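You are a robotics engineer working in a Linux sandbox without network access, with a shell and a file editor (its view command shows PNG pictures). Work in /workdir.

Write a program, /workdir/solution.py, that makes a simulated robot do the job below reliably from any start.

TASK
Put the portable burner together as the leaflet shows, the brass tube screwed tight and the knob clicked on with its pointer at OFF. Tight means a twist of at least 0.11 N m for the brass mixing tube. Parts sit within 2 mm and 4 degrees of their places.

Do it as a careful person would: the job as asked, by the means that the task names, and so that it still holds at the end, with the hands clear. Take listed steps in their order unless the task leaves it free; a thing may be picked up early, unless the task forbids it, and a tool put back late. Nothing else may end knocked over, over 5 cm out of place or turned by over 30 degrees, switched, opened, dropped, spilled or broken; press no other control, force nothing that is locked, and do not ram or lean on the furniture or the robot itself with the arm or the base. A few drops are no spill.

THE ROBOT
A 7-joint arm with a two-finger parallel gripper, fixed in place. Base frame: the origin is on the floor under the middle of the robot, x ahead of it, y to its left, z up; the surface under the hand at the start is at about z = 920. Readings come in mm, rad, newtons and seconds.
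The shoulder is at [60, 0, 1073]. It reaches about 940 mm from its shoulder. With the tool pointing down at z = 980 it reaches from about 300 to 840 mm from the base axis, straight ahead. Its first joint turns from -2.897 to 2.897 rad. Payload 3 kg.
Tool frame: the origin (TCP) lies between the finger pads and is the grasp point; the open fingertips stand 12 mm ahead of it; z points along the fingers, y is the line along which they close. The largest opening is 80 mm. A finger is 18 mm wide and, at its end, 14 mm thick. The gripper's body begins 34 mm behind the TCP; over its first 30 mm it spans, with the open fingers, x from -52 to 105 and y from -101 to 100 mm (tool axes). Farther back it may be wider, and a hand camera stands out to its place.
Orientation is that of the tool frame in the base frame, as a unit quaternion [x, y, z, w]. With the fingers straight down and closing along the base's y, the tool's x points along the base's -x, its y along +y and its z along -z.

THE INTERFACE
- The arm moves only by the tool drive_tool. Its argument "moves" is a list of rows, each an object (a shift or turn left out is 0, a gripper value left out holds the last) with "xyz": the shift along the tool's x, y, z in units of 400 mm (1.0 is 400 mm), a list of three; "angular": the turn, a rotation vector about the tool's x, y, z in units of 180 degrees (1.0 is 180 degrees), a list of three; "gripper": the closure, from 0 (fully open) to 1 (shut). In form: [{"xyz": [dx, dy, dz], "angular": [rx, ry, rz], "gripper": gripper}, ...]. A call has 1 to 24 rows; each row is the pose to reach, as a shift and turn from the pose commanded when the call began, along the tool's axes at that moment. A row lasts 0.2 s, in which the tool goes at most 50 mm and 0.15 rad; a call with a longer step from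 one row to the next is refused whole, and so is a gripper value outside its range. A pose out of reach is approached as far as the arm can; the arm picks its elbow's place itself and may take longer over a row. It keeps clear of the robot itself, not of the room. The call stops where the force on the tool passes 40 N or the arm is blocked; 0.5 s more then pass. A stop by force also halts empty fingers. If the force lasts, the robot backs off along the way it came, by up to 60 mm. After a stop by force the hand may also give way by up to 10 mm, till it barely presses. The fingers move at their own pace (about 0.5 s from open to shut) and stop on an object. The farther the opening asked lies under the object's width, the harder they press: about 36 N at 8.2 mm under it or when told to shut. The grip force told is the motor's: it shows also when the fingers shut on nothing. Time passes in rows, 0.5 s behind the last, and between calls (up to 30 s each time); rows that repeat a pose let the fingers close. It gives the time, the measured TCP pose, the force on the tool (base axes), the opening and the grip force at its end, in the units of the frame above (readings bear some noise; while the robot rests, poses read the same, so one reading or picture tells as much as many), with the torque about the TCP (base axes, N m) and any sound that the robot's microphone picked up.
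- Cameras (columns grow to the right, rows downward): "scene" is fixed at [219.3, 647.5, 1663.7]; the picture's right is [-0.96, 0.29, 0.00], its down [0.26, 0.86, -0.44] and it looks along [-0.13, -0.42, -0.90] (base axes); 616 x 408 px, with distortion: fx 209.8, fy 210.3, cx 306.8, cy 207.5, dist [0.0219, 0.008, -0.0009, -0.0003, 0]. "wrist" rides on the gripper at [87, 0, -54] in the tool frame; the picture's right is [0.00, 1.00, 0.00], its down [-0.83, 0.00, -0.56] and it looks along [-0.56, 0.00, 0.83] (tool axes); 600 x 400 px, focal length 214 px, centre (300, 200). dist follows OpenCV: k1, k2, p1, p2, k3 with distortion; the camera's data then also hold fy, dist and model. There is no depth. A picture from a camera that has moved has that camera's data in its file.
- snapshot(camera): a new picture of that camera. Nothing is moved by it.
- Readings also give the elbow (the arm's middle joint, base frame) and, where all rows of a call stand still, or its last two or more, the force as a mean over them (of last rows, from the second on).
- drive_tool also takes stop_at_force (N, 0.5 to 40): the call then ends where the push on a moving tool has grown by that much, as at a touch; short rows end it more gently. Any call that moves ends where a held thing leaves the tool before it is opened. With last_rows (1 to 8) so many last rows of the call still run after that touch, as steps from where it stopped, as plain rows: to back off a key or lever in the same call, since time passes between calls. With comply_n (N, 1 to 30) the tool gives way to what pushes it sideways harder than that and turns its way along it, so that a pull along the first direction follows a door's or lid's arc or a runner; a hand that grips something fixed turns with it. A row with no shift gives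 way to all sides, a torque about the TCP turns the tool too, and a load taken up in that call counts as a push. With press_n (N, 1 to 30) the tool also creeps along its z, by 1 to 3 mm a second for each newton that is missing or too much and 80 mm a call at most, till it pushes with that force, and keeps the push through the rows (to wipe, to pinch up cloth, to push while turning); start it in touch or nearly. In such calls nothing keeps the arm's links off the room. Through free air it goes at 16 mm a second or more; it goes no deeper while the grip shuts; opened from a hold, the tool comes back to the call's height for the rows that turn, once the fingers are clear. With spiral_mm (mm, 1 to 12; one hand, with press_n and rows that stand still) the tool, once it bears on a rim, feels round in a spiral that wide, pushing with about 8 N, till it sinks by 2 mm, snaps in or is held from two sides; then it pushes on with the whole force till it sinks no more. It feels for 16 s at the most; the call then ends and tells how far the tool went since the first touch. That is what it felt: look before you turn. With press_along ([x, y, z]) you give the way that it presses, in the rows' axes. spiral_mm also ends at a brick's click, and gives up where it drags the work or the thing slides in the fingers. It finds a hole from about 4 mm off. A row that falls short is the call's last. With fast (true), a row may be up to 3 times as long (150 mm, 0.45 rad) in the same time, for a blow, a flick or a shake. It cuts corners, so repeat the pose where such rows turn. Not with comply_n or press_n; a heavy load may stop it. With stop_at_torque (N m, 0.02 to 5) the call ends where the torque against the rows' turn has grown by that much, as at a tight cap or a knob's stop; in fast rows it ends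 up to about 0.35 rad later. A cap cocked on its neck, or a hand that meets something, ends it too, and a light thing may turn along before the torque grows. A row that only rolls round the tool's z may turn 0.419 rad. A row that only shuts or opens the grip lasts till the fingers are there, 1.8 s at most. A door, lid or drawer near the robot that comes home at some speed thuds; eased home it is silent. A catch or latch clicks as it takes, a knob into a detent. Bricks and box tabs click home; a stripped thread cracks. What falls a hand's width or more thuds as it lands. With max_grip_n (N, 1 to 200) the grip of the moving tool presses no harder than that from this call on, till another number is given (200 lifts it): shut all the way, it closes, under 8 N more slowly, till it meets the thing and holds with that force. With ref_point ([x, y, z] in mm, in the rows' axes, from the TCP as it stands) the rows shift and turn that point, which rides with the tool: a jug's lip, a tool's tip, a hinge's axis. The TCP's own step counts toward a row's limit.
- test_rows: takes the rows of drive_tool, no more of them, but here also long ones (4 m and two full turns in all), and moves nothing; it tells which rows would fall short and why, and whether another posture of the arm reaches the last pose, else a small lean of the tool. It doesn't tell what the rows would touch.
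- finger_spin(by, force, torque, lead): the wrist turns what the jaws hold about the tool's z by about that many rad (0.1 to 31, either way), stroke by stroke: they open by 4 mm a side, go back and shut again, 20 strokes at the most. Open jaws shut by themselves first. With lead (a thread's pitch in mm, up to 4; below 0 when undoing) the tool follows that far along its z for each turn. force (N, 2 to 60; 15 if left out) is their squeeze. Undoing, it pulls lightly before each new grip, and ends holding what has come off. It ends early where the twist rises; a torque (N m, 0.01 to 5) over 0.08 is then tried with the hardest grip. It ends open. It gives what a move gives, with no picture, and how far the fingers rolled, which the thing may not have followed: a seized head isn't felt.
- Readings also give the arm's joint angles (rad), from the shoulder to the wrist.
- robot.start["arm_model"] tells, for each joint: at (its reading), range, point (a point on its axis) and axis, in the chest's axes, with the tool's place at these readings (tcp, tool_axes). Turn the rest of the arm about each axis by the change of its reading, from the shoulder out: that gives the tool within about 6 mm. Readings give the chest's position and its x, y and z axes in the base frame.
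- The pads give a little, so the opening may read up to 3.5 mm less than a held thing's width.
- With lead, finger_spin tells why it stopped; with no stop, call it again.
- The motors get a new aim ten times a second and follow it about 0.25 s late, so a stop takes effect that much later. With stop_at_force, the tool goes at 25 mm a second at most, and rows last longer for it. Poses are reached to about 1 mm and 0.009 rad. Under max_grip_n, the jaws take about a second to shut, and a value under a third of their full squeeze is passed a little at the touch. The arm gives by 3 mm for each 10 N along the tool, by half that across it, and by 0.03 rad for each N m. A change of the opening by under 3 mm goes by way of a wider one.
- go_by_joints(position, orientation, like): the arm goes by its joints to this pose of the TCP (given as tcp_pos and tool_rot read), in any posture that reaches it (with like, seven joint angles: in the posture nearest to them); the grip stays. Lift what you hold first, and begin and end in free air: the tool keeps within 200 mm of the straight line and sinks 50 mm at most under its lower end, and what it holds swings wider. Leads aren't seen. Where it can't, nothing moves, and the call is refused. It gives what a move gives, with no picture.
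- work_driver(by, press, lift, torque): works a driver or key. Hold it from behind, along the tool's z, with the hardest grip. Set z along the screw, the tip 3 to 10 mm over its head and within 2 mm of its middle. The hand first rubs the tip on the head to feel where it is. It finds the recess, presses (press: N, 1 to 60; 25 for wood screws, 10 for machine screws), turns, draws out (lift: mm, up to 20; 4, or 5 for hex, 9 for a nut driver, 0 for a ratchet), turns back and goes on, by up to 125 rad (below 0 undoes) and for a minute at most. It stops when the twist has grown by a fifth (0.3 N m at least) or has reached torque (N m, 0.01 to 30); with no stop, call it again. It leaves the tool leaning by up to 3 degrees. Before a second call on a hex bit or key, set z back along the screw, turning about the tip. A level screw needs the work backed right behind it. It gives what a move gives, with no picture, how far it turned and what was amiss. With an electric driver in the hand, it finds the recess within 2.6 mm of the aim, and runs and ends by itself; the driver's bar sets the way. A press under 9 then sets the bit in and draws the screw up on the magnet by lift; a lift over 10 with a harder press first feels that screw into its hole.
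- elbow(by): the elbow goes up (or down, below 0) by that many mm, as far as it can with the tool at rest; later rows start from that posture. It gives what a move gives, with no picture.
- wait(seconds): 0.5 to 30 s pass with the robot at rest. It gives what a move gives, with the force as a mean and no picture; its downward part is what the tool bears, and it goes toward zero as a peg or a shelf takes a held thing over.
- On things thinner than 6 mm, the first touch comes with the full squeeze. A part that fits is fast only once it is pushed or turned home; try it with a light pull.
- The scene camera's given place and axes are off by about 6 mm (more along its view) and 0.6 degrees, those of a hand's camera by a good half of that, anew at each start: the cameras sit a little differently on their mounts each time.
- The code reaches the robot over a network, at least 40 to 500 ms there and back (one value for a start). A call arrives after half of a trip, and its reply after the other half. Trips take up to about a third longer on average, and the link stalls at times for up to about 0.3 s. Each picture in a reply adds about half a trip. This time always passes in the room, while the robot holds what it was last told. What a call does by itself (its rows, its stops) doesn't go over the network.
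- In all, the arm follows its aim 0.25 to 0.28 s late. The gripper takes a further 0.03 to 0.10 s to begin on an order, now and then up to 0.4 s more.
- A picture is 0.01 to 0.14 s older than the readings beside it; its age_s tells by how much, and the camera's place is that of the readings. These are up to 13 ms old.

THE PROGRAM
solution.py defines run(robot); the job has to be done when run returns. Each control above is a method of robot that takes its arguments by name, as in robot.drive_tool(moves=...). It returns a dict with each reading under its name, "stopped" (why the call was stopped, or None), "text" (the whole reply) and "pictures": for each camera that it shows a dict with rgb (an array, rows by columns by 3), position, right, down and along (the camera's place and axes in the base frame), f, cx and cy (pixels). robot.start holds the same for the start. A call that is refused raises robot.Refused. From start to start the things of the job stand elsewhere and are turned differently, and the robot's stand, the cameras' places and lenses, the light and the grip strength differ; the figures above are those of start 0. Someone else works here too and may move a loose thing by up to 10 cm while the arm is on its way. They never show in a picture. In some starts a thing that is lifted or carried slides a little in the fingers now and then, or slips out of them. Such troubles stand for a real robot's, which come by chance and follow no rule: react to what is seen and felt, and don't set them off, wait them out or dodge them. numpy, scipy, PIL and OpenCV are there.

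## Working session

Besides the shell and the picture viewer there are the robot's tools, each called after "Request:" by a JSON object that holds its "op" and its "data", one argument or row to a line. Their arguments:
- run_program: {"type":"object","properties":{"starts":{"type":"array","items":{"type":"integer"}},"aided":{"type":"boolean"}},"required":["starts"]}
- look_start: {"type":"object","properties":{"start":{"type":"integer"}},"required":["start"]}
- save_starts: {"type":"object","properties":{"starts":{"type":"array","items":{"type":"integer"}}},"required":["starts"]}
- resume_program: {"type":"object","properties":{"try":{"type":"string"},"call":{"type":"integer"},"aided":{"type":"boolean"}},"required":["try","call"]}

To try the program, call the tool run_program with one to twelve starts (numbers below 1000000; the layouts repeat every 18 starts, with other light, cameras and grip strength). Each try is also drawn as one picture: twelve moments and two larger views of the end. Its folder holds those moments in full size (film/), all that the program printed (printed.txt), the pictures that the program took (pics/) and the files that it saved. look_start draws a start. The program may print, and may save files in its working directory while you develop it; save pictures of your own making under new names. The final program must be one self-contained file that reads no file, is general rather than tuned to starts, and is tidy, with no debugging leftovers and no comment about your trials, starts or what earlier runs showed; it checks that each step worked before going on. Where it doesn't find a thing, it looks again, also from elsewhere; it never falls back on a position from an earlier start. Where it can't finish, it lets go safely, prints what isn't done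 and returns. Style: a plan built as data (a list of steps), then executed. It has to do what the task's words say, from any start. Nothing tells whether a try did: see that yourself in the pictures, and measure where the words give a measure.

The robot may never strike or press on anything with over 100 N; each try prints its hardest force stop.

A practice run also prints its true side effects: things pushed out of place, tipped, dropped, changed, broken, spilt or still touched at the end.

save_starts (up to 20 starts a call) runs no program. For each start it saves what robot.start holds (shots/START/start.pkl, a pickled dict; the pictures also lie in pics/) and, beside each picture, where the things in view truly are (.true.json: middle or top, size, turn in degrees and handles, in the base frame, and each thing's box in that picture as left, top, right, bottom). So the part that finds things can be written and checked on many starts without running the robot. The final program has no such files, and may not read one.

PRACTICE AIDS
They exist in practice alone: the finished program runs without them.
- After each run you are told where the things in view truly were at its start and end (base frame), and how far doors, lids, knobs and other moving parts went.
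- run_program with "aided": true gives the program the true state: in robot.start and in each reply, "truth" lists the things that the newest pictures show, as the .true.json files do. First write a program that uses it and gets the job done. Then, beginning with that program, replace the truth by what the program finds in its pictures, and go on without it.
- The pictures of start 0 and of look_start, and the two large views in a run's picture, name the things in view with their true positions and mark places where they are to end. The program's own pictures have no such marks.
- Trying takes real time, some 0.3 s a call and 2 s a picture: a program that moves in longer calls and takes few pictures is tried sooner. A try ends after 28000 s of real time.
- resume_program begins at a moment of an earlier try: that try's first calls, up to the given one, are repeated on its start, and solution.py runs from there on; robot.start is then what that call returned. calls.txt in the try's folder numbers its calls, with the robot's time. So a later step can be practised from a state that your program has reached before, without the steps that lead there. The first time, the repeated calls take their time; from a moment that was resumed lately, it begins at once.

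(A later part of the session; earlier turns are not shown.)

```bash
cd /workdir; cat src/22_search.py src/25_relief.py src/27_scene.py
```

```text
# ---------------------------------------------------------------- searching pictures

def depth_map(view, bodies, cell=3):
    """How far the camera sees at each pixel before one of the bodies or the hand is in the way."""
    height, width = view.rgb.shape[:2]
    pixels = np.stack(np.meshgrid(np.arange(1, width, cell), np.arange(1, height, cell)), -1)
    far = cast(view.eye, view.rays(pixels.reshape(-1, 2)), list(bodies) + view.own)[0].reshape(pixels.shape[:2])
    return cv2.resize(np.minimum(far, 1e4), (width, height), interpolation=cv2.INTER_NEAREST)


class Scanner:
    """Scores places for a body by how well its outline would lie along steps in colour."""

    def __init__(self, views, others, step, any_ground=False):
        self.views, self.step, self.any_ground = views, step, any_ground
        self.depths = [depth_map(view, others) for view in views]
        self.blurs = [max(1, 0.4 * step * view.focal / (view.eye[2] - TABLE_Z)) for view in views]
        self.slopes = [view.slopes(blur) for view, blur in zip(views, self.blurs)]
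        self.tried = []

    def scan(self, shape, turn, spots):
        """Tries the body, turned so, at all the spots."""
        tiles = np.unique(np.round(spots[:, :2] / (30 * self.step)), axis=0, return_inverse=True)[1].ravel()
        agree, seen = np.zeros((2, len(spots)))
        for tile in set(tiles):
            members = np.flatnonzero(tiles == tile)
            middle = spots[members].mean(0)
            T = shifted(turn, middle)
            for view, slope, depth, blur in zip(self.views, self.slopes, self.depths, self.blurs):
                outline = Outline(view, shape, T, spacing=self.step, whole=True)
                points = apply(T, outline.points) + (spots[members] - middle)[:, None]
                pixels = view.pixels(points)
                column, row = np.moveaxis(np.clip(pixels + 0.5, 0, np.array(depth.shape[::-1]) - 1).astype(int), -1, 0)
                shows = view.within(pixels) & (np.linalg.norm(points - view.eye, axis=-1) < depth[row, column] + 5)
                rise = np.einsum("spdc,pc->spd", slope[row, column], outline.mix)
                match = (rise * outline.normals(T)).sum(-1) / (np.linalg.norm(rise, axis=-1) + 0.02 / blur)
                agree[members] += (match ** (1 + self.any_ground) * shows).sum(1) / max(len(outline.points), 1)
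                seen[members] += shows.sum(1) / max(len(outline.points), 1)
        score = agree / (seen + 0.25)
        self.tried += [(score[k], shifted(turn, spots[k])) for k in np.argsort(-score)[:60]]

    def best(self, count, gap):
        """The best scores, 1 at most, and their poses, which lie at least gap apart."""
        found = []
        for score, T in sorted(self.tried, key=lambda tried: -tried[0]):
            if len(found) < count and all(apart(T, other) >= gap for _, other in found):
                found.append((score, T))
        return found


def grid(frame, xs, ys, step, z):
    x, y = np.meshgrid(np.arange(xs[0], xs[1] + 1, step), np.arange(ys[0], ys[1] + 1, step))
    spots = apply(frame, np.stack([x.ravel(), y.ravel(), 0 * x.ravel()], 1))
    spots[:, 2] = z
    return spots


def likeness(views, shape, T, others):
    """How well the colours within and around a body's outline suit its paints, from 0 to 1."""
    tally = {}
    for view in views:
        corners = view.pixels(apply(T, rim_points(shape, 20)))
        low, high = np.maximum(corners.min(0) - 12, 0), np.minimum(corners.max(0) + 12, view.rgb.shape[1::-1])
        pixels = np.stack(np.meshgrid(np.arange(low[0], high[0]), np.arange(low[1], high[1])), -1)
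        if not pixels.size:
            continue
        bodies = [(shape, T)] + list(others) + view.own
        rays = view.rays(pixels.reshape(-1, 2))
        _, paint, owner = (a.reshape(pixels.shape[:2]) for a in cast(view.eye, rays, bodies))
        away = ndimage.distance_transform_edt(owner != 0)
        around = (owner < 0) & (away > 4) & (away < 12)
        if not (owner == 0).any() or around.sum() < 20:
            continue
        colour = np.log(view.colours(pixels) + 4)
        ratio = colour - np.median(colour[around], 0)
        light, warm = ratio.mean(2), ratio[..., 0] - ratio[..., 2]
        judged = (owner == 0) | (owner < 0) & (away > 1.5) & (away <= 4)
        for kind, (dark, bright, cold, hot) in TINTS.items():
            suits = (light > dark) & (light < bright) & (warm > cold) & (warm < hot)
            tally.setdefault(kind, []).extend(suits[judged & (paint == kind)])
    return min([np.mean(suits) for suits in tally.values() if len(suits) > 5], default=0.0)


def turn_to_ribs(views, shape, T):
    """Turns the pose of a brass cylinder end for end if ribs show at its foot; plainly so, if it stands."""
    radius, height = shape[0].a.max(0)

    def ribbing(low):
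        total = 0
        for view in views:
            ways = bearing_in(T, view.camera) + np.arange(-45, 46, 2)
            band = radius * heading(ways) + np.arange(low, low + 4.1)[:, None, None] * (0, 0, 1)
            light = np.log(view.colours(view.pixels(apply(T, band))).mean((0, 2)) + 10)
            total += ndimage.gaussian_filter1d(light, 1.5, order=2, mode="nearest")[4:-4].std()
        return total

    upside_down = ribbing(3) > ribbing(height - 7) * 4 ** abs(T[2, 2])
    return T @ end_for_end(height) if upside_down else T


def turn_to_mark(views, T):
    """Of the four ways that the case may stand on its slots, the one with the red mark at OFF; None if it is hidden."""
    poses = [T @ flat(0, 0, 0, turn) for turn in (0, 90, 180, 270)]
    patch = np.add(OFF_MARK, box_points((-8, 8), (-8, 8), (0, 0), 2))
    red = np.array([[np.log(view.colours(view.pixels(apply(T, patch))) + 20) @ (1, -1, 0) for view in views]
                    for T in poses])
    red = (red.max(2) - np.median(red, 2)).max(1)
    return poses[red.argmax()] if red.max() > 0.15 + np.median(red) else None


def turn_to_pointer(views, T):
    """Turns a knob's pose so that its x lies along the white bar on its top, if that shows."""
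    def light(way, aside):
        points = apply(T, along[:, None, None] * heading(way) + aside * heading(way + 90) + (0, 0, POINTER_TOP))
        return sum(view.colours(view.pixels(points)).mean(-1) for view in views)

    views = [view for view in views if unit(apply(inv(T), view.eye) - (0, 0, POINTER_TOP))[2] > 0.25]
    if not views:
        return T
    along, across, ways = np.arange(2, 14.6, 0.5), np.arange(-6, 6.1, 0.25), np.arange(0, 360, 3)
    bar, left, right = (light(ways, aside).mean(0) for aside in (0, 4.5, -4.5))
    T = T @ flat(0, 0, 0, ways[ndimage.gaussian_filter1d(bar - np.maximum(left, right), 2, mode="wrap").argmax()])
    for _ in range(3):
        rise = ndimage.gaussian_filter1d(light(0, across[:, None]), 3, order=1, mode="nearest")
        flanked = np.maximum(rise[:, :-20] - rise[:, 20:], 0) ** 4
        middles = flanked @ across[10:-10] / (flanked.sum(1) + 1e-9)
        T = T @ flat(0, 0, 0, np.degrees(np.polyfit(along, middles, 1)[0]))
    return T


# ---------------------------------------------------------------- room to move

class Relief:
    """The heights of the bodies as seen from above, grown by each of several margins."""
    CELL = 2
    CORNER, SIZE = np.array([-400, -1000]), np.array([760, 1000])
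    MARGINS = np.array([0, 2, 4, 6, 8, 12, 16, 20])

    def __init__(self, bodies):
        heights = np.zeros(self.SIZE, np.float32)
        for shape, T in bodies:
            rim = apply(T, rim_points(shape, 5))
            (x0, y0), (x1, y1) = self.cells(rim.min(0) - 20), self.cells(rim.max(0) + 20)
            places = np.moveaxis(np.mgrid[x0:x1, y0:y1], 0, -1) * self.CELL + self.CORNER
            eye = np.array([0, 0, 1e6])
            rays = unit(np.c_[places.reshape(-1, 2), np.full(places.size // 2, TABLE_Z)] - eye)
            top = eye[2] + rays[:, 2] * cast(eye, rays, [(shape, T)])[0]
            heights[x0:x1, y0:y1] = np.maximum(heights[x0:x1, y0:y1], top.reshape(places.shape[:2]))
        self.floor = np.maximum(cv2.erode(heights, np.ones((3, 3))), TABLE_Z)
        sizes = 2 * self.MARGINS[1:] // self.CELL + 1
        grown = [cv2.dilate(heights, cv2.getStructuringElement(cv2.MORPH_ELLIPSE, (size, size))) for size in sizes]
        self.heights = np.stack(grown, -1) + self.MARGINS[1:]

    def cells(self, points):
        return np.clip(np.round((points[..., :2] - self.CORNER) / self.CELL), 0, self.SIZE - 1).astype(int)

    def fall(self, points):
        """How far each set of points would fall till one of them comes to rest on something."""
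        cells = self.cells(points)
        return (points[..., 2] - self.floor[cells[..., 0], cells[..., 1]]).min(-1)

    def room(self, points):
        """For each point, the widest margin that it keeps from the bodies and from the space under them."""
        cells = self.cells(points)
        return self.MARGINS[(points[..., 2:] > self.heights[cells[..., 0], cells[..., 1]]).sum(-1)]


# ---------------------------------------------------------------- what is known of the scene

SURE = 0.47       # the least score at which a thing counts as found
FAINT = 0.3       # the least score at which it counts as still there
FEW = 12          # edge points; with no more than these, a fit tells nothing
LEVEL = [pose()]
ASKEW = [pose(turn=tilt * heading(way)) for tilt, step in ((16, 60), (32, 36)) for way in range(0, 360, step)]


class Thing:
    """A thing and where it was last seen: in the base frame, or on what carries it."""

    def __init__(self, kind, place=None, on=None):
        self.kind, self.place, self.on = kind, place, on
        self.leads = []    # if it has gone from there, the places where it may be

    @property
    def known(self):
        return self.place is not None and not self.leads and (not isinstance(self.on, Thing) or self.on.known)

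    @property
    def pose(self):
        return self.place if self.on is None else self.on.pose @ self.place

    def put(self, T, on=None):
        self.place, self.on, self.leads = T if on is None else inv(on.pose) @ T, on, []

    def lose(self, leads=None):
        self.put(self.pose)
        self.leads = leads or [self.pose]


class Scene:
    def __init__(self):
        kinds = [CASE, REST, WALL, HOB, LEAFLET, DRIP_RING, LARGE_CROWN, CAP_RING, SMALL_CROWN, TUBE, KNOB, SMALL_CAP]
        self.things = [Thing(kind) for kind in kinds]
        self.case, self.rest = self.things[:2]
        self.things += [Thing(WOK_FINGER, slot, self.rest) for slot in REST_SLOTS]
        self.mishaps = []    # the poses that the tool was bound for when something went wrong

    def of(self, kind):
        return [thing for thing in self.things if thing.kind is kind]

    def bodies(self, *but):
        """The things' shapes and poses; the case is too tall to be left out even while its place is in doubt."""
        return [(thing.kind.shape, thing.pose) for thing in self.things
                if thing not in but and (thing.known or self.case in (thing, thing.on))]

    def around(self, place, radius):
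        """The known things near a place, but for the room's fixtures."""
        return [thing for thing in self.things
                if thing.known and thing.kind not in (WALL, HOB, LEAFLET) and apart(thing.pose, place) < radius]

    def riders(self, thing):
        return [other for other in self.things if other.on is thing]

    def pattern(self, thing):
        """What to look for: the thing's plainest features and all that it carries."""
        return (thing.kind.pattern or thing.kind.shape) + [
            solid for rider in self.riders(thing) for solid in moved(rider.kind.shape, rider.place)]

    def judge(self, thing, views, T, slack=3):
        """Fits a thing near the pose T, keeping it on what it rests on."""
        kind, riders = thing.kind, self.riders(thing)
        others = self.bodies(thing, *riders)
        if kind is CASE:
            others += [(rider.kind.shape, T @ rider.place) for rider in riders]
            return fit(views, kind.shape, T, [slack, slack, 0, 0, 0, slack / 2], others)
        if not isinstance(kind, Part):
            return fit(views, self.pattern(thing), T, [slack, slack, 0, 0, 0, slack / 2], others)
        if kind is WOK_FINGER:
            return fit(views, kind.shape, T, [2, 2, 0.3, 1, 1, 2], others)
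        found = fit(views, self.pattern(thing), T, [slack, slack, 0, 0, 0, 0], others, (5, 3, 2, 2))
        if kind is KNOB and tilt_of(T) < 45:
            found = fit(views, kind.shape, turn_to_pointer(views, found.pose), [1, 1, 0, 0, 0, 0], others, (3, 2, 2))
        return found

    def search(self, thing, views, frame, xs, ys, step=3, yaws=(0,), least=SURE):
        """Looks for a thing that stands on the counter, within a rectangle of the frame; tells whether it was found."""
        others = self.bodies(thing, *self.riders(thing))
        spots = grid(frame, xs, ys, step, CASE_Z if thing is self.case else TABLE_Z)
        small = isinstance(thing.kind, Part)
        if small:
            spots = spots[Relief(others).room(spots) >= 8]
        scanner, best = Scanner(views, others, step), 0
        for yaw in yaws:
            scanner.scan(self.pattern(thing), flat(0, 0, 0, yaw_of(frame) + yaw), spots)
        for match, T in scanner.best(5 if small else 1, 15):
            found = self.judge(thing, views, T, step)
            sure = found.share
            if small:
                sure = 0.6 * sure + 0.4 * likeness(views, thing.kind.shape, found.pose, others)
            if found.count > FEW and match > (SURE if small else 0.3) and sure > least and match * sure > best:
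                best = match * sure
                thing.put(found.pose)
        return best > 0

    def search_fallen(self, thing, views, place, tilts, seats):
        """Looks around a place for a part that lies on whatever is there, tilted so, or in one of the seats."""
        kind, shape, others = thing.kind, self.pattern(thing), self.bodies(thing)
        relief, scanner, rim = Relief(others), Scanner(views, others, 5, any_ground=True), kind.rim
        spots = grid(flat(*place[:3, 3]), (-135, 135), (-135, 135), 5, TABLE_Z)
        for lying in kind.ways_to_lie(15):
            level = -relief.fall(apply(lying, rim) + spots[:, None])
            for tilt in tilts:
                height = -relief.fall(apply(tilt @ lying, rim) + spots[:, None])
                scanner.scan(shape, tilt @ lying, (spots + np.outer(height, (0, 0, 1)))[height < level + 3])
        fits = [fit(views, shape, T, [6, 6, 4, 10, 10, 10], others, (8, 6, 4, 3, 2, 2)) for _, T in scanner.best(20, 6)]
        falls = [relief.fall(apply(found.pose, rim)) for found in fits]
        fits = [replace(found, pose=shifted(found.pose, (0, 0, np.clip(-fall, 0, 2))))
                for found, fall in zip(fits, falls) if abs(fall) < 7]
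        fits += [fit(views, shape, T, [2, 2, 1, 2, 2, 2], others, (8, 6, 4, 3, 2, 2)) for T in seats]
        twins, best = [twin.pose for twin in self.of(kind) if twin.known], 6 * FEW
        for found in fits:
            if found.share > 0.7 and all(apart(found.pose, twin) > 12 for twin in twins):
                if (gain := self.gain(thing, views, found)) > best:
                    best = gain
                    thing.put(found.pose)
        return thing.known

    def gain(self, thing, views, found):
        """The evidence for a part's fit, less the evidence that it would take from the known things by hiding them."""
        total = found.evidence
        for other in self.around(found.pose, 130):
            if other is not thing:
                others = self.bodies(thing, other)
                for sign, bodies in ((-1, others), (1, others + [(thing.kind.shape, found.pose)])):
                    refit = fit(views, other.kind.shape, other.pose, [1, 1, 0, 0, 0, 0], bodies, (2, 2))
                    total += sign * refit.evidence
        return total

    def examine(self, thing, views):
        """Tells from near views how a small part lies and which of its ends is the top, or that it isn't there."""
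        kind, others = thing.kind, self.bodies(thing)
        relief, rim = Relief(others), kind.rim
        starts = [pose(apply(thing.pose, rim).mean(0)) @ way for way in kind.ways_to_lie(20)]
        starts = [shifted(T, (0, 0, -relief.fall(apply(T, rim)))) for T in starts]
        starts += [thing.pose] if askew(thing.pose) else []
        fits = [fit(views, self.pattern(thing), T, [3, 3, 0, 0, 0, 10], others, (8, 5, 3, 2, 2)) for T in starts]
        found = max(fits, key=lambda found: found.evidence + 2 * FEW * abs(found.pose[:3, 2] @ thing.pose[:3, 2]))
        T, ends = found.pose, [found.pose, found.pose @ end_for_end(kind.height)]
        if kind is KNOB:
            ends = [turn_to_pointer(views, end) for end in ends]
            T = best_fit(views, kind.shape, ends, [1, 1, 0, 0, 0, 0], others, reaches=(3, 2, 2)).pose
        elif kind is not SMALL_CAP:
            T = turn_to_ribs(views, kind.shape, max(ends, key=lambda end: end[:3, 2] @ thing.pose[:3, 2]))
        if found.share > FAINT:
            thing.put(T)
        else:
            thing.lose()

    def inspect(self, thing, views):
        """Where a part shows that should be in its seat, or None; only a tall one shows how it leans."""
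        if thing.kind is KNOB:
            found = self.judge(thing, views, thing.pose)
        else:
            slack = [2, 2, 0.5, 2, 2, 2] if thing.kind is WOK_FINGER else [2, 2, 0, 0, 0, 0]
            found = fit(views, thing.kind.shape, thing.pose, slack, self.bodies(thing), (6, 4, 3, 2, 2, 2))
        shows = found.count > 3 * FEW and (found.share > SURE or self.gain(thing, views, found) > 0)
        return found.pose if shows else None
```

```bash
cd /workdir; cat src/20_vision.py src/05_paint.py; cat dev/log.py dev/x_drag.py dev/lib.py dev/ed.py; cat dev/t_mc2.py
```

```text
# ---------------------------------------------------------------- fitting outlines to pictures

def given_pose(picture):
    """Where the robot holds a picture's camera to have been."""
    left, _, right = np.linalg.svd(np.stack([picture[k] for k in ("right", "down", "along")], 1))
    T = pose(picture["position"])
    T[:3, :3] = left @ right
    return T


class View:
    """One picture of the hand's camera, with the tool's pose and opening."""

    def __init__(self, picture, mount, tool, gap):
        self.rgb = np.asarray(picture["rgb"], np.float32)
        self.given = given_pose(picture)
        self.camera = self.given @ mount
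        self.focal = picture["f"]
        self.centre = np.array([picture["cx"], picture["cy"]]) - 0.5
        self.tool = tool
        self.own = [(gripper_shape(gap), self.tool)]

    @property
    def eye(self):
        return self.camera[:3, 3]

    def pixels(self, points, camera=None):
        q = apply(inv(self.camera if camera is None else camera), points)
        return q[..., :2] / np.maximum(q[..., 2:], 1.0) * self.focal + self.centre

    def rays(self, pixels):
        return unit(np.c_[(pixels - self.centre) / self.focal, np.ones(len(pixels))]) @ self.camera[:3, :3].T

    def slopes(self, blur):
        """The colours' change along columns and rows, as a share of the brightness there."""
        soft = cv2.GaussianBlur(self.rgb, (0, 0), blur)
        return np.stack(np.gradient(soft, axis=(1, 0)), 2) / (20 + soft.mean(2))[..., None, None]

    def within(self, pixels, margin=3):
        return ((pixels > margin) & (pixels < np.array(self.rgb.shape[1::-1]) - 1 - margin)).all(-1)

    def colours(self, pixels, image=None):
        image = self.rgb if image is None else image
        at = np.clip(pixels, -9, 9999).reshape(-1, 2).astype(np.float32)
        count = len(at)
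        at = np.resize(at, (count // 1024 + 1, 1024, 2))
        found = cv2.remap(image, at, None, cv2.INTER_LINEAR, borderMode=cv2.BORDER_REPLICATE)
        return found.reshape(-1, *image.shape[2:])[:count].reshape(pixels.shape[:-1] + image.shape[2:])


class Outline:
    """Those edges of a body that show in a view as a change of paint."""

    def __init__(self, view, shape, T, others=(), spacing=2.0, whole=False):
        self.view = view
        points, along = [], []
        for solid in shape:
            p, a = solid.edges(apply(inv(T @ solid.at), view.eye), spacing)
            points.append(apply(solid.at, p))
            along.append(a @ solid.at[:3, :3].T)
        points, along = np.concatenate(points), np.concatenate(along)
        sight = apply(T, points) - view.eye
        depth = np.linalg.norm(sight, axis=1)
        across = unit(np.cross(sight, along @ T[:3, :3].T)) * (depth / view.focal)[:, None]
        bodies = [(shape, T)] + ([] if whole else list(others) + view.own)
        clear = 1.0 if whole else 2.2
        rays = unit(np.concatenate([sight + k * across for k in (0.15, -0.15, clear, -clear)]))
        far, paint, owner = (a.reshape(4, -1) for a in cast(view.eye, rays, bodies))
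        first = far[:2].argmin(0), np.arange(len(points))
        lighter = np.subtract(owner[0] == 0, owner[1] == 0, dtype=int) * (paint[0] == paint[1])
        mix = CONTRAST[paint[0], paint[1]] + np.outer(lighter, GREY)    # of two things alike, the nearer is better lit
        keep = (owner[first] == 0) & (abs(far[first] - depth) < 4) & mix.any(1)
        keep &= (paint[0] == paint[2]) & (paint[1] == paint[3])
        keep &= whole | view.within(view.pixels(sight + view.eye), 5)
        self.points, self.along, self.mix = points[keep], along[keep], mix[keep]
        self.across = across[keep] @ T[:3, :3]

    def normals(self, T, camera=None):
        """The way across each edge in the picture, towards the side that its mix makes higher."""
        at, along, side = (self.view.pixels(apply(T, self.points + step), camera)
                           for step in (0, 0.1 * self.along, self.across))
        normal = unit(along - at)[:, ::-1] * (1, -1)
        return normal * np.sign(((side - at) * normal).sum(1))[:, None]

    def search(self, T, reach, camera=None):
        """Looks across each edge for its step in colour, up to reach pixels away."""
        at = self.view.pixels(apply(T, self.points), camera)
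        self.normal = self.normals(T, camera)
        along = self.normal[:, ::-1] * (1, -1)
        steps = np.arange(-reach - 2, reach + 2.1, 0.5)
        line = at[:, None] + steps[:, None] * self.normal[:, None]
        colour = sum(self.view.colours(line + k * along[:, None]) for k in (-1, 0, 1)) / 3
        rise = 2 * ndimage.gaussian_filter1d((colour * self.mix[:, None]).sum(2), 1.2, order=1, mode="nearest")
        rise = np.maximum(rise, -0.5 * rise)    # a gleam can reverse a step
        peak = (rise >= np.roll(rise, 1, 1)) & (rise >= np.roll(rise, -1, 1)) & (abs(steps) <= reach)
        best = np.clip((peak * rise * np.exp(-0.5 * (steps / reach) ** 2)).argmax(1), 1, len(steps) - 2)
        rows = np.arange(len(at))
        before, top, after = (rise[rows, best + k] for k in (-1, 0, 1))
        self.strength = np.where(peak[rows, best], top, 0) / (20 + colour[rows, best].mean(1))
        offset = steps[best] + 0.25 * np.clip((before - after) / np.minimum(before - 2 * top + after, -1e-6), -2, 2)
        self.found = at + offset[:, None] * self.normal
        self.weight = np.clip((self.strength - 0.015) / 0.08, 0, 1)

    def misses(self, T, camera=None):
        return ((self.view.pixels(apply(T, self.points), camera) - self.found) * self.normal).sum(1)


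@dataclass
class Fit:
    pose: np.ndarray
    share: float      # of the edge points, the share that lies on a step in colour
    count: int        # how many edge points showed
    mount: np.ndarray

    @property
    def evidence(self):
        """How many more edge points are in place than are not."""
        return self.count * (2 * self.share - 1)


def fit(views, shape, T, slack, others=(), reaches=(8, 4, 2, 2), frame=None, mount_slack=None):
    """Fits a body's pose to the views.

    slack is how far each of its three shifts and turns may be off (0: it is known), along the base's axes
    or those of frame. With mount_slack, the camera's seat on the hand is fitted as well.
    """
    frame = pose(T[:3, 3]) if frame is None else frame
    slack = np.concatenate([slack, np.zeros(6) if mount_slack is None else mount_slack])
    free = slack > 0

    def unpack(x):
        full = np.zeros(12)
        full[free] = x * slack[free]
        return frame @ pose(full[:3], full[3:6]) @ inv(frame) @ T, pose(full[6:9], full[9:])

    def misses(x):
        body, mount = unpack(x)
        return np.concatenate([o.misses(body, o.view.camera @ mount) for o in outlines])

    x, outlines = np.zeros(free.sum()), []
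    for k, reach in enumerate(reaches):
        body, mount = unpack(x)
        if k % 2 == 0:
            outlines = [o for o in (Outline(v, shape, body, others) for v in views) if len(o.points)]
            if not outlines:
                return Fit(T, 0.0, 0, np.eye(4))
        for o in outlines:
            o.search(body, reach, o.view.camera @ mount)
        weight = np.concatenate([o.weight for o in outlines])
        for scale in (reach / 2, reach / 3, reach / 4, reach / 5):
            r = misses(x)
            J = np.stack([misses(x + 0.01 * e) - r for e in np.eye(len(x))], 1) / 0.01
            w = weight / (1 + (r / scale) ** 2) ** 2
            x = x - np.linalg.solve(J.T @ (J * w[:, None]) + np.eye(len(x)), J.T @ (w * r) + x)
    body, mount = unpack(x)
    good = (abs(misses(x)) < 0.9) & (weight > 0.15)
    return Fit(body, good.mean(), len(good), mount)


def best_fit(views, shape, starts, slack, others, **options):
    """The best of the fits from several starting poses."""
    return max((fit(views, shape, T, slack, others, **options) for T in starts), key=lambda found: found.evidence)


# ---------------------------------------------------------------- paints

COUNTER, IRON, BRASS, BORE, STEEL, RIM, SHADE, WOOD, WHITE, RED, BLUE, HIDDEN = range(12)

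GREY, YELLOWNESS, REDNESS = (0.33, 0.34, 0.33), (0.25, 0.15, -1.0), (0.6, -0.6, -0.4)

# A paint's least and greatest lightness and warmth, as logarithms of the ratio to the counter around it.
TINTS = {COUNTER: (-0.7, 0.5, -0.2, 0.25), IRON: (-9, 0.1, -9, -0.06), BRASS: (-9, 9, 0.3, 9),
         RIM: (0.1, 9, -9, 0), SHADE: (-9, 9, -9, -0.03), WHITE: (0.1, 9, -9, 0)}


def contrast_table():
    """For two paints: the mix of red, green and blue that is higher on the first than on the second."""
    table = np.zeros((HIDDEN + 1, HIDDEN + 1, 3))
    pairs = [(p, IRON, GREY) for p in (STEEL, RIM, WHITE)]
    pairs += [(BRASS, p, YELLOWNESS) for p in (COUNTER, STEEL, RIM, SHADE, BLUE, WHITE)]
    pairs += [(BRASS, p, (0.8, 0.3, -0.5)) for p in (IRON, BORE)]
    pairs += [(COUNTER, IRON, (1.2, 0.3, -0.8)), (WOOD, IRON, (0.7, 0.3, 0)), (WOOD, COUNTER, (0.8, 0.2, -1.0)),
              (RIM, SHADE, GREY), (RIM, COUNTER, (-0.3, 0.2, 0.8)), (RED, STEEL, REDNESS),
              (WHITE, COUNTER, GREY), (WHITE, BLUE, (0.7, 0.3, 0)), (BLUE, COUNTER, (-0.8, 0, 0.7)),
              (BLUE, IRON, (-0.3, 0.2, 0.8))]
    for high, low, mix in pairs:
        table[high, low], table[low, high] = mix, np.negative(mix)
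    return table


CONTRAST = contrast_table()




# ---- development layer
import pickle as _pk, time as _time, traceback as _tb, sys as _sys
np.set_printoptions(suppress=True, linewidth=250, precision=1)
_F = open('log.txt', 'w', buffering=1)
_S = {'n': 0, 'job': None, 'truth': None}
_SKIP = ('clock', 'tcp_pos', 'tool_rot', 'wrist_force', 'moment', 'finger_gap', 'grip_force', 'joint', 'elbow', 'chest', 'mean force')
def _log(*a): print(*a, file=_F)
def _who():
    f = _sys._getframe(2); out = []
    while f and len(out) < 3:
        if f.f_code.co_name not in ('go', 'move', 'drive', 'w', '<listcomp>', '<genexpr>', 'lift', 'call', 'ask', 'look') and not f.f_code.co_name.startswith('_'): out.append(f.f_code.co_name)
        f = f.f_back
    return '<'.join(out[:2])
def _d(T): return f"{T[:3,3]} r{turn_of(T)}"
def _true(t):
    T = flat(*t['centre'][:2], t['foot_top_z'][0], t['yaw']); n = t['name']
    if 'case' in n: T = T @ pose((0, 19, 58))
    if 'wok' in n and t['tilt'] < 20: T = T @ pose((22.3, 0, 0))
    if 'knob' in n: T = T @ flat(0, 0, 0, 90)
    return T
def _near(thing, T):
    c = [t for t in _S['truth'] or [] if t['name'] == thing.kind.name or 'case' in t['name'] and thing.kind is CASE]
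    if not c: return ''
    t = min(c, key=lambda t: apart(_true(t), T))
    return f" TRUE-me {(_true(t) - T)[:3,3]} yaw {wrap(yaw_of(_true(t)) - yaw_of(T)):.0f} tilt {t['tilt']}"
class _Robot:
    def __init__(s, r): s.r = r; s.start = r.start; s.Refused = r.Refused
    def __getattr__(s, name):
        def w(**k):
            rep = getattr(s.r, name)(**k); _S['n'] += 1
            if name == 'snapshot':
                _S['truth'] = rep.get('truth'); j = _S['job']; pic = dict(rep['pictures'][k['camera']]); pic['rgb'] = cv2.imencode('.png', np.asarray(pic['rgb']))[1]
                th = j.scene.things
                _pk.dump({'pic': pic, 'mount': j.arm.mount, 'gap': j.arm.gap, 'off': np.mean(j.arm.offsets + [np.zeros(3)], 0), 'keys': list(rep), 'truth': rep.get('truth'),
                          'things': [(t.place if not t.leads or t is j.case else None, th.index(t.on) if isinstance(t.on, Thing) else None if t.on is None else 'arm') for t in th]}, open(f"snap_{_S['n']:03d}_{_who().replace('<', '-')}.pkl", 'wb'))
                _log(f"{_S['n']:3d} look {_who()}")
                seen = _S.setdefault('seen', {})
                for i, t in enumerate(rep.get('truth') or []):
                    if 'wok' in t['name'] and t['tilt'] < 20: continue
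                    old = seen.get(t['name']); seen[t['name']] = t
                    if old and not (j.held and j.held.kind.name == t['name']) and (np.linalg.norm(np.subtract(old['centre'], t['centre'])) > 4 or abs(old['tilt'] - t['tilt']) > 4): _log('    MOVED', t['name'], old['centre'], '->', t['centre'], 'yaw', old['yaw'], t['yaw'], 'tilt', t['tilt'])
            else:
                _pk.dump((name, k, {a: b for a, b in rep.items() if a not in ('pictures', 'truth')}), _D)
                o = {a: b for a, b in k.items() if a not in ('moves', 'press_along')}
                _log(f"{_S['n']:3d} {rep['clock']:6.1f} {name[:6]} {_who()} n{len(k.get('moves', []))} {o or ''} p={np.array(rep['tcp_pos'])} F={np.array(rep['wrist_force'])} gap={rep['finger_gap']} q3={rep['joint angles'][2]:.1f}", ' | '.join(l[:110] for l in rep['text'].split('\n') if not l.startswith(_SKIP)))
            return rep
        return w
def _wrap(cls, name, after):
    old = getattr(cls, name)
    def w(s, *a, **k):
        r = old(s, *a, **k); after(s, r, *a, **k); return r
    setattr(cls, name, w)
_wrap(Scene, 'judge', lambda s, r, thing, views, T, *a: _log(f"    judge {thing.kind.name} {r.pose[:2,3]} moved {apart(r.pose, T):.1f} share {r.share:.2f}/{r.count}{_near(thing, r.pose)}") if 'search' not in _who() else None)
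_wrap(Scene, 'search', lambda s, r, thing, *a, **k: _log(f"    search {thing.kind.name} {r}" + (f" {thing.pose[:2,3]}{_near(thing, thing.pose)}" if r else '')))
_wrap(Scene, 'search_fallen', lambda s, r, thing, *a: _log(f"    FALLEN {thing.kind.name} {r} tilts {len(a[2])} " + (f"{_d(thing.pose)}{_near(thing, thing.pose)}" if r else '') + f" cpu {_time.process_time():.0f}"))
def _fit(*a, **k):
    r = _fit0(*a, **k)
    if _sys._getframe(1).f_code.co_name != 'gain': _S['last'] = r
    return r
_fit0, fit = fit, _fit
_wrap(Scene, 'inspect', lambda s, r, thing, views: _log(f"    SEATED {thing.kind.name} {'ABSENT ' if r is None else ''}{_d(inv(thing.pose) @ _S['last'].pose)} share {_S['last'].share:.2f}/{_S['last'].count} views {len(views)}{_near(thing, thing.pose)} cpu {_time.process_time():.0f}"))
_wrap(Scene, 'gain', lambda s, r, thing, views, found: _log(f"    gain {thing.kind.name} {r:.0f} of {found.evidence:.0f} ({found.share:.2f}) at {found.pose[:3,3]} tilt {tilt_of(found.pose):.0f}"))
_wrap(Scene, 'examine', lambda s, r, thing, views: _log(f"    EXAMINE {thing.kind.name} known {thing.known} mid {apply(thing.pose, (0, 0, thing.kind.height / 2))} axis {thing.pose[:3,2]*10} yaw {yaw_of(thing.pose)-90:.0f}", [(t['centre'], t['tilt'], t['yaw']) for t in _S['truth'] or [] if t['name'] == thing.kind.name]))
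def _bf(*a, **k):
    r = _bf0(*a, **k); _S['fit'] = r; _S['starts'] = len(a[2]); return r
_bf0, best_fit = best_fit, _bf
def _hold(s, r, *a):
    if not s.hold.shows and not a: return
    f = _S.get('fit') if s.hold.shows else None
    _log(f"    hold {s.held.place[:3,3]} lean {(s.held.place[:2,2]*57.3)}" + (f" fit {f.share:.2f}/{f.count}/{_S['starts']}" if f else '') + _near(s.held, s.held.pose))
_wrap(Job, 'check_hold', _hold)
_D = open('drives.pkl', 'wb', buffering=0)
_wrap(Job, 'miss', lambda s, r, seat: _log(f"    miss {r} turn {turn_of(s.held.pose @ inv(seat.pose))}"))
_wrap(Job, 'approach', lambda s, r, *a: _log(f"    grasp cost {r[0].cost:.1f} lean {180 - tilt_of(r[0].tool()):.0f} wrist {wrist_turn(r[0].tool()):.0f} width {r[0].hold.width} {'stop' if r[0].seat.on is None else ''} cpu {_time.process_time():.0f}"))
_wrap(Job, '__init__', lambda s, r, *a: _S.update(job=s))
_wrap(Setback, '__init__', lambda s, r, *a: _log('SETBACK', a))
_wrap(Stuck, '__init__', lambda s, r, *a: _log('STUCK', a))
_fp = Job.fit_part
def _fit_part(s, step): _log('=====', step.part.name); return _fp(s, step)
Job.fit_part = _fit_part
_run = run
def run(robot):
    try: _run(_Robot(robot))
    except Exception: _log(_tb.format_exc()); print(_tb.format_exc()[-600:])

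def _truth(job, kind):
    job.arm.look(); return [(t['centre'], t['yaw'], t['tilt']) for t in _S['truth'] or [] if t['name'] == kind.name]
def run(robot):
    try:
        job = Job(_Robot(robot)); job.persist(job.survey); arm = job.arm
        for kind, (cant, lean), force in ((SMALL_CAP, (0, 0), 5), (SMALL_CAP, (0, 25), 5), (SMALL_CAP, (20, 0), 5), (SMALL_CROWN, (0, 0), 5), (KNOB, (0, 20), 3), (TUBE, (0, 0), 5)):
            thing = job.scene.of(kind)[0]; R = Relief(job.scene.bodies(thing)); top = apply(thing.pose, (0, 0, kind.height))
            tip = np.array([(x, y, 12) for x in (-9, 0, 9) for y in (-14, 0, 14)]); best = (np.inf,)
            for yaw in range(0, 360, 15):
                T = flat(0, 0, 0, yaw) @ pose(turn=(cant, lean, 0)) @ POINT_DOWN; P = apply(T, tip); T = shifted(T, top - P[P[:, 2] < P[:, 2].min() + .1].mean(0))
                for way in range(0, 360, 30):
                    by = 30 * heading(way)
                    if min(R.room(apply(shifted(thing.pose, u * by), kind.rim)).min() for u in (.5, 1)) < 8: continue
                    c = strain(R, T) + strain(R, shifted(T, by)) + apart(shifted(T, by), job.hub) / 300
                    if c < best[0]: best = c, T, by
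            if best[0] == np.inf: print(kind.name, 'none'); continue
            _, T, by = best
            job.travel(shifted(T, (0, 0, 40)), 0); a = _truth(job, kind)
            job.go(shifted(T, (0, 0, 12)), 10); arm.lift(-18, 2, stop_at_force=3); z = (arm.pose - T)[2, 3]
            down = arm.aim[:3, :3].T @ (0, 0, -1); p0 = arm.pose
            arm.drive([arm.aim] * 4 + line(arm.aim, shifted(arm.aim, by), 4), press_n=force, press_along=down.tolist())
            F = arm.reply['wrist_force']; went = (arm.pose - p0)[:3, 3]
            job.withdraw(); b = _truth(job, kind)
            print(kind.name[-5:], cant, lean, 'dz', z.round(1), 'by', by.round(), 'went', went.round(), 'F', F, 'moved', np.subtract(b[0][0], a[0][0]) if a and b else None, a and a[0][1:], b and b[0][1:])
            if b: thing.put(flat(*b[0][0][:2], 920))
        job.leave()
    except Exception: _log(_tb.format_exc()); print(_tb.format_exc()[-600:])
import glob,pickle,sys
for f in sorted(glob.glob('/workdir/src/*.py')): exec(compile(open(f).read(),f,'exec'))
from PIL import Image
from scipy.optimize import least_squares
LOG=[]
def trace(*a): LOG.append(a)
np.set_printoptions(suppress=True,linewidth=200,precision=2)
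def load(f): return pickle.load(open(f,'rb'))
def overlay(view,items,scale=4,pad=25,others=(),box=None,gamma=1.3):
    """items: (shape,T)"""
    os_=[]
    for k,(shape,T) in enumerate(items):
        o=Outline(view,shape,T,list(others)+[b for j,b in enumerate(items) if j!=k])
        if len(o.points): o.search(T,2); os_.append((o,view.pixels(apply(T,o.points)),o.misses(T)))
    if box is None:
        if os_:
            P=np.concatenate([p for o,p,m in os_]); box=np.r_[np.maximum(P.min(0)-pad,0),P.max(0)+pad].astype(int)
        else: box=(0,0,600,400)
    im=view.rgb[box[1]:box[3],box[0]:box[2]]; im=(255*(im/255)**(1/gamma)).astype('u1')
    if scale>20: scale=scale/max(im.shape[:2])
    im=cv2.resize(im,None,fx=scale,fy=scale,interpolation=cv2.INTER_CUBIC)
    for o,p,m in os_:
        for q,w,e in zip(p,o.weight,m):
            c=(0,255,0) if w>.15 and abs(e)<.9 else (255,0,0)
            cv2.circle(im,tuple(((q-box[:2]+.5)*scale-.5).round().astype(int).tolist()),1,c,-1)
    return im
def save(ims,out='/workdir/v/a.png',cols=2):
    h=max(i.shape[0] for i in ims); w=max(i.shape[1] for i in ims)
    W=np.zeros((h*((len(ims)+cols-1)//cols),w*cols,3),'u1')
    for k,i in enumerate(ims): W[(k//cols)*h:(k//cols)*h+i.shape[0],(k%cols)*w:(k%cols)*w+i.shape[1]]=i
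    Image.fromarray(W).save(out)
def snaps(run): return {'_'.join(f.split('/')[-1].split('_')[2:])[:-4]:load(f) for f in sorted(glob.glob(f'/workdir/runs/{run}*/snap*.pkl'))}
def dimfit(views,make,d0,T,slack,others=(),mount_slack=np.zeros(6),dslack=1.0,iters=4):
    """fit dims too (dev only). make(d)->shape with the same topology"""
    d=np.array(d0,float); slack=np.r_[slack,mount_slack]; free=slack>0; x=np.zeros(free.sum()); dslack=np.broadcast_to(dslack,len(d))
    def unpack(x):
        full=np.zeros(12); full[free]=x*slack[free]; return T@pose(full[:3],full[3:6]),pose(full[6:9],full[9:])
    for it in range(iters):
        reach=(5,3,2,2,2,2,2)[it]
        body,mount=unpack(x); os_=[]; D=[]
        for v in views:
            old=v.camera; v.camera=old@mount
            o=Outline(v,make(d),body,others); 
            if len(o.points):
                o.search(body,reach)
                # derivative of points wrt dims by nearest edge points
                def pts(dd):
                    P=[]
                    for s in make(dd): P.append(apply(s.at,s.edges(apply(inv(body@s.at),v.eye),2.0)[0]))
                    return np.concatenate(P)
                from scipy.spatial import cKDTree
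                G=[]
                for k in range(len(d)):
                    e=np.eye(len(d))[k]*1e-4; P=pts(d+e); dist,i=cKDTree(P).query(o.points); g=(P[i]-o.points)/1e-4; g[dist>1e-3]=0; G.append(g)
                os_.append(o); D.append(np.array(G))
            v.camera=old
        P0=[o.points.copy() for o in os_]
        def res(y):
            body,mount=unpack(y[:len(x)]); out=[]
            for o,G,P in zip(os_,D,P0):
                o.points=P+np.einsum('k,kij->ij',y[len(x):],G); out.append(o.misses(body,o.view.camera@mount)*np.sqrt(o.weight))
            return np.concatenate(out+[y[:len(x)]*.5,(d+y[len(x):]-d0)/dslack*.5])
        r=least_squares(res,np.r_[x,0*d],loss='cauchy',f_scale=reach/5)
        x=r.x[:len(x)]; d=d+r.x[len(x):]
    body,mount=unpack(x)
    print('dims',d,'pos',body[:3,3],'yaw %.2f tilt %.2f'%(yaw_of(body),tilt_of(body)),'mount',mount[:3,3],turn_of(mount),'med',np.median(abs(r.fun)).round(3),len(r.fun))
    return d,body,mount
def lsn(run): return sorted(glob.glob(f'/workdir/runs/{run}*/snap*.pkl'))
def vw(f):
    d=load(f); return mkview(d) if d['pic']['rgb'].shape[1]==600 else View(d['pic'])
TC1 = flat(457.56, 33.4, 978, -91.63)
def desc(T): return f"{T[:3,3]} yaw={yaw_of(T):.1f} zax={T[:2,2]*57.3}"
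import json,time
def layout(s):
    """merged truth of layout s%18"""
    th=[]
    L=[json.load(open(f'/workdir/shots/{s%18}/pics/000_{c}.true.json'))['things'] for c in ('scene','wrist')]+[load(f)['truth'] for f in glob.glob(f'/workdir/runs/01[34]_start{18+s%18}/snap*')]
    for l in L:
        for t in l:
            if not any(t['name']==u['name'] and np.linalg.norm(np.subtract(t['centre'],u['centre']))<5 for u in th): th.append(t)
    out={}
    for t in th:
        T=flat(*t['centre'][:2],t['foot_top_z'][0],t['yaw']); n=t['name']
        if 'case' in n: T=T@pose((0,19,58))
        if 'wok' in n: T=T@pose((22.3,0,0)); out.setdefault('wok',[]).append(T); continue
        if 'knob' in n: T=T@flat(0,0,0,90)
        out[n]=T
    return out
def survey(s): return {f.split('_')[-1][:-4]:vw(f) for f in sorted(glob.glob(f'/workdir/runs/01[34]_start{s}/snap*'))}
def csurvey(s):
    V=survey(s); C,M=load('/workdir/dev/cal.pkl')[s]
    for v in V.values(): v.camera=v.given@M
    return V,C
NAMES={'brass mixing tube':TUBE,'drip ring':DRIP_RING,'large burner crown':LARGE_CROWN,'cap ring':CAP_RING,'small burner crown':SMALL_CROWN,'small burner cap':SMALL_CAP,'gas knob':KNOB}
def ld(f):
    d=load(f); d['pic']['rgb']=cv2.imdecode(d['pic']['rgb'],1); d['view']=mkview(d) if d['pic']['rgb'].shape[1]==600 else None
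    S=Scene(); arm=type('A',(),{})(); arm.pose=d['view'].tool if d['view'] else None
    for t,(p,on) in zip(S.things,d['things']): t.place=p; t.on=None if on is None else arm if on=='arm' else S.things[on]
    d['scene']=S; d['arm']=arm; return d
def sn(run,n): return ld(sorted(glob.glob(f'/workdir/runs/{run}/snap_{n:03d}_*') or glob.glob(f'/workdir/runs/{run}*/snap_{n:03d}_*'))[0])

def mkview(d):
    off=d.get('off',np.zeros(3)); return View(d['pic'],d['mount'],given_pose(d['pic'])@inv(shifted(CAMERA_ON_TOOL,off*(abs(off)>0.8))),d['gap'])
def true_pose(t):
    T = flat(*t['centre'][:2], t['foot_top_z'][0], t['yaw']); n = t['name']
    if 'case' in n: T = T @ pose((0, 19, 58))
    if 'wok' in n and t['tilt'] < 20: T = T @ pose((22.3, 0, 0))
    if 'knob' in n: T = T @ flat(0, 0, 0, 90)
    return T
def held_of(d): return next((t for t in d['scene'].things if t.on is d['arm']),None)
def truth_of(d,t,T=None):
    c=[u for u in d['truth'] or [] if u['name']==t.kind.name]
    return min(c,key=lambda u:np.linalg.norm((true_pose(u)-(t.pose if T is None else T))[:3,3])) if c else None
def sub(f, a, b):
    f='/workdir/src/'+f; s = open(f).read(); assert s.count(a) == 1, (f, a, s.count(a)); open(f, 'w').write(s.replace(a, b))
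exec(open('/workdir/dev/t_mc.py').read().split("if __name__")[0])
print([round(apply(T,finger_points(0))[:,2].min(),1) for T in TIPTOES])
rows=[r for r in load('/tmp/rows.pkl') if not r[2]]
def build(r):
    S=Scene()
    for t,(p,on) in zip(S.things,r[-2]): t.place=p; t.on=None if on is None else S.things[on]
    return S,S.things[r[-1]]
def job(r):
    S,t=build(r); t0=time.process_time(); res='stuck'
    for k in range(3):
        d=choose_drag(S,t)
        if d is None: res='nodrag'; break
        t.put(shifted(t.pose,(d[1]-d[0])[:3,3]))
        if pickable(S,t): res='ok'; break
    return r[0],r[1][-6:],r[3],res,k,r[4],*r[5:8],apply(inv(S.case.pose),t.pose[:3,3])[:2].round(),round(time.process_time()-t0)
if __name__=='__main__':
    from multiprocessing import Pool
    with Pool(2) as p: out=p.map(job,rows)
    from collections import Counter
    print(sorted(Counter((o[1],o[3]) for o in out).items()), max(o[-1] for o in out))
    for i,o in enumerate(out):
        if o[3]!='ok': print(i,*o)
```

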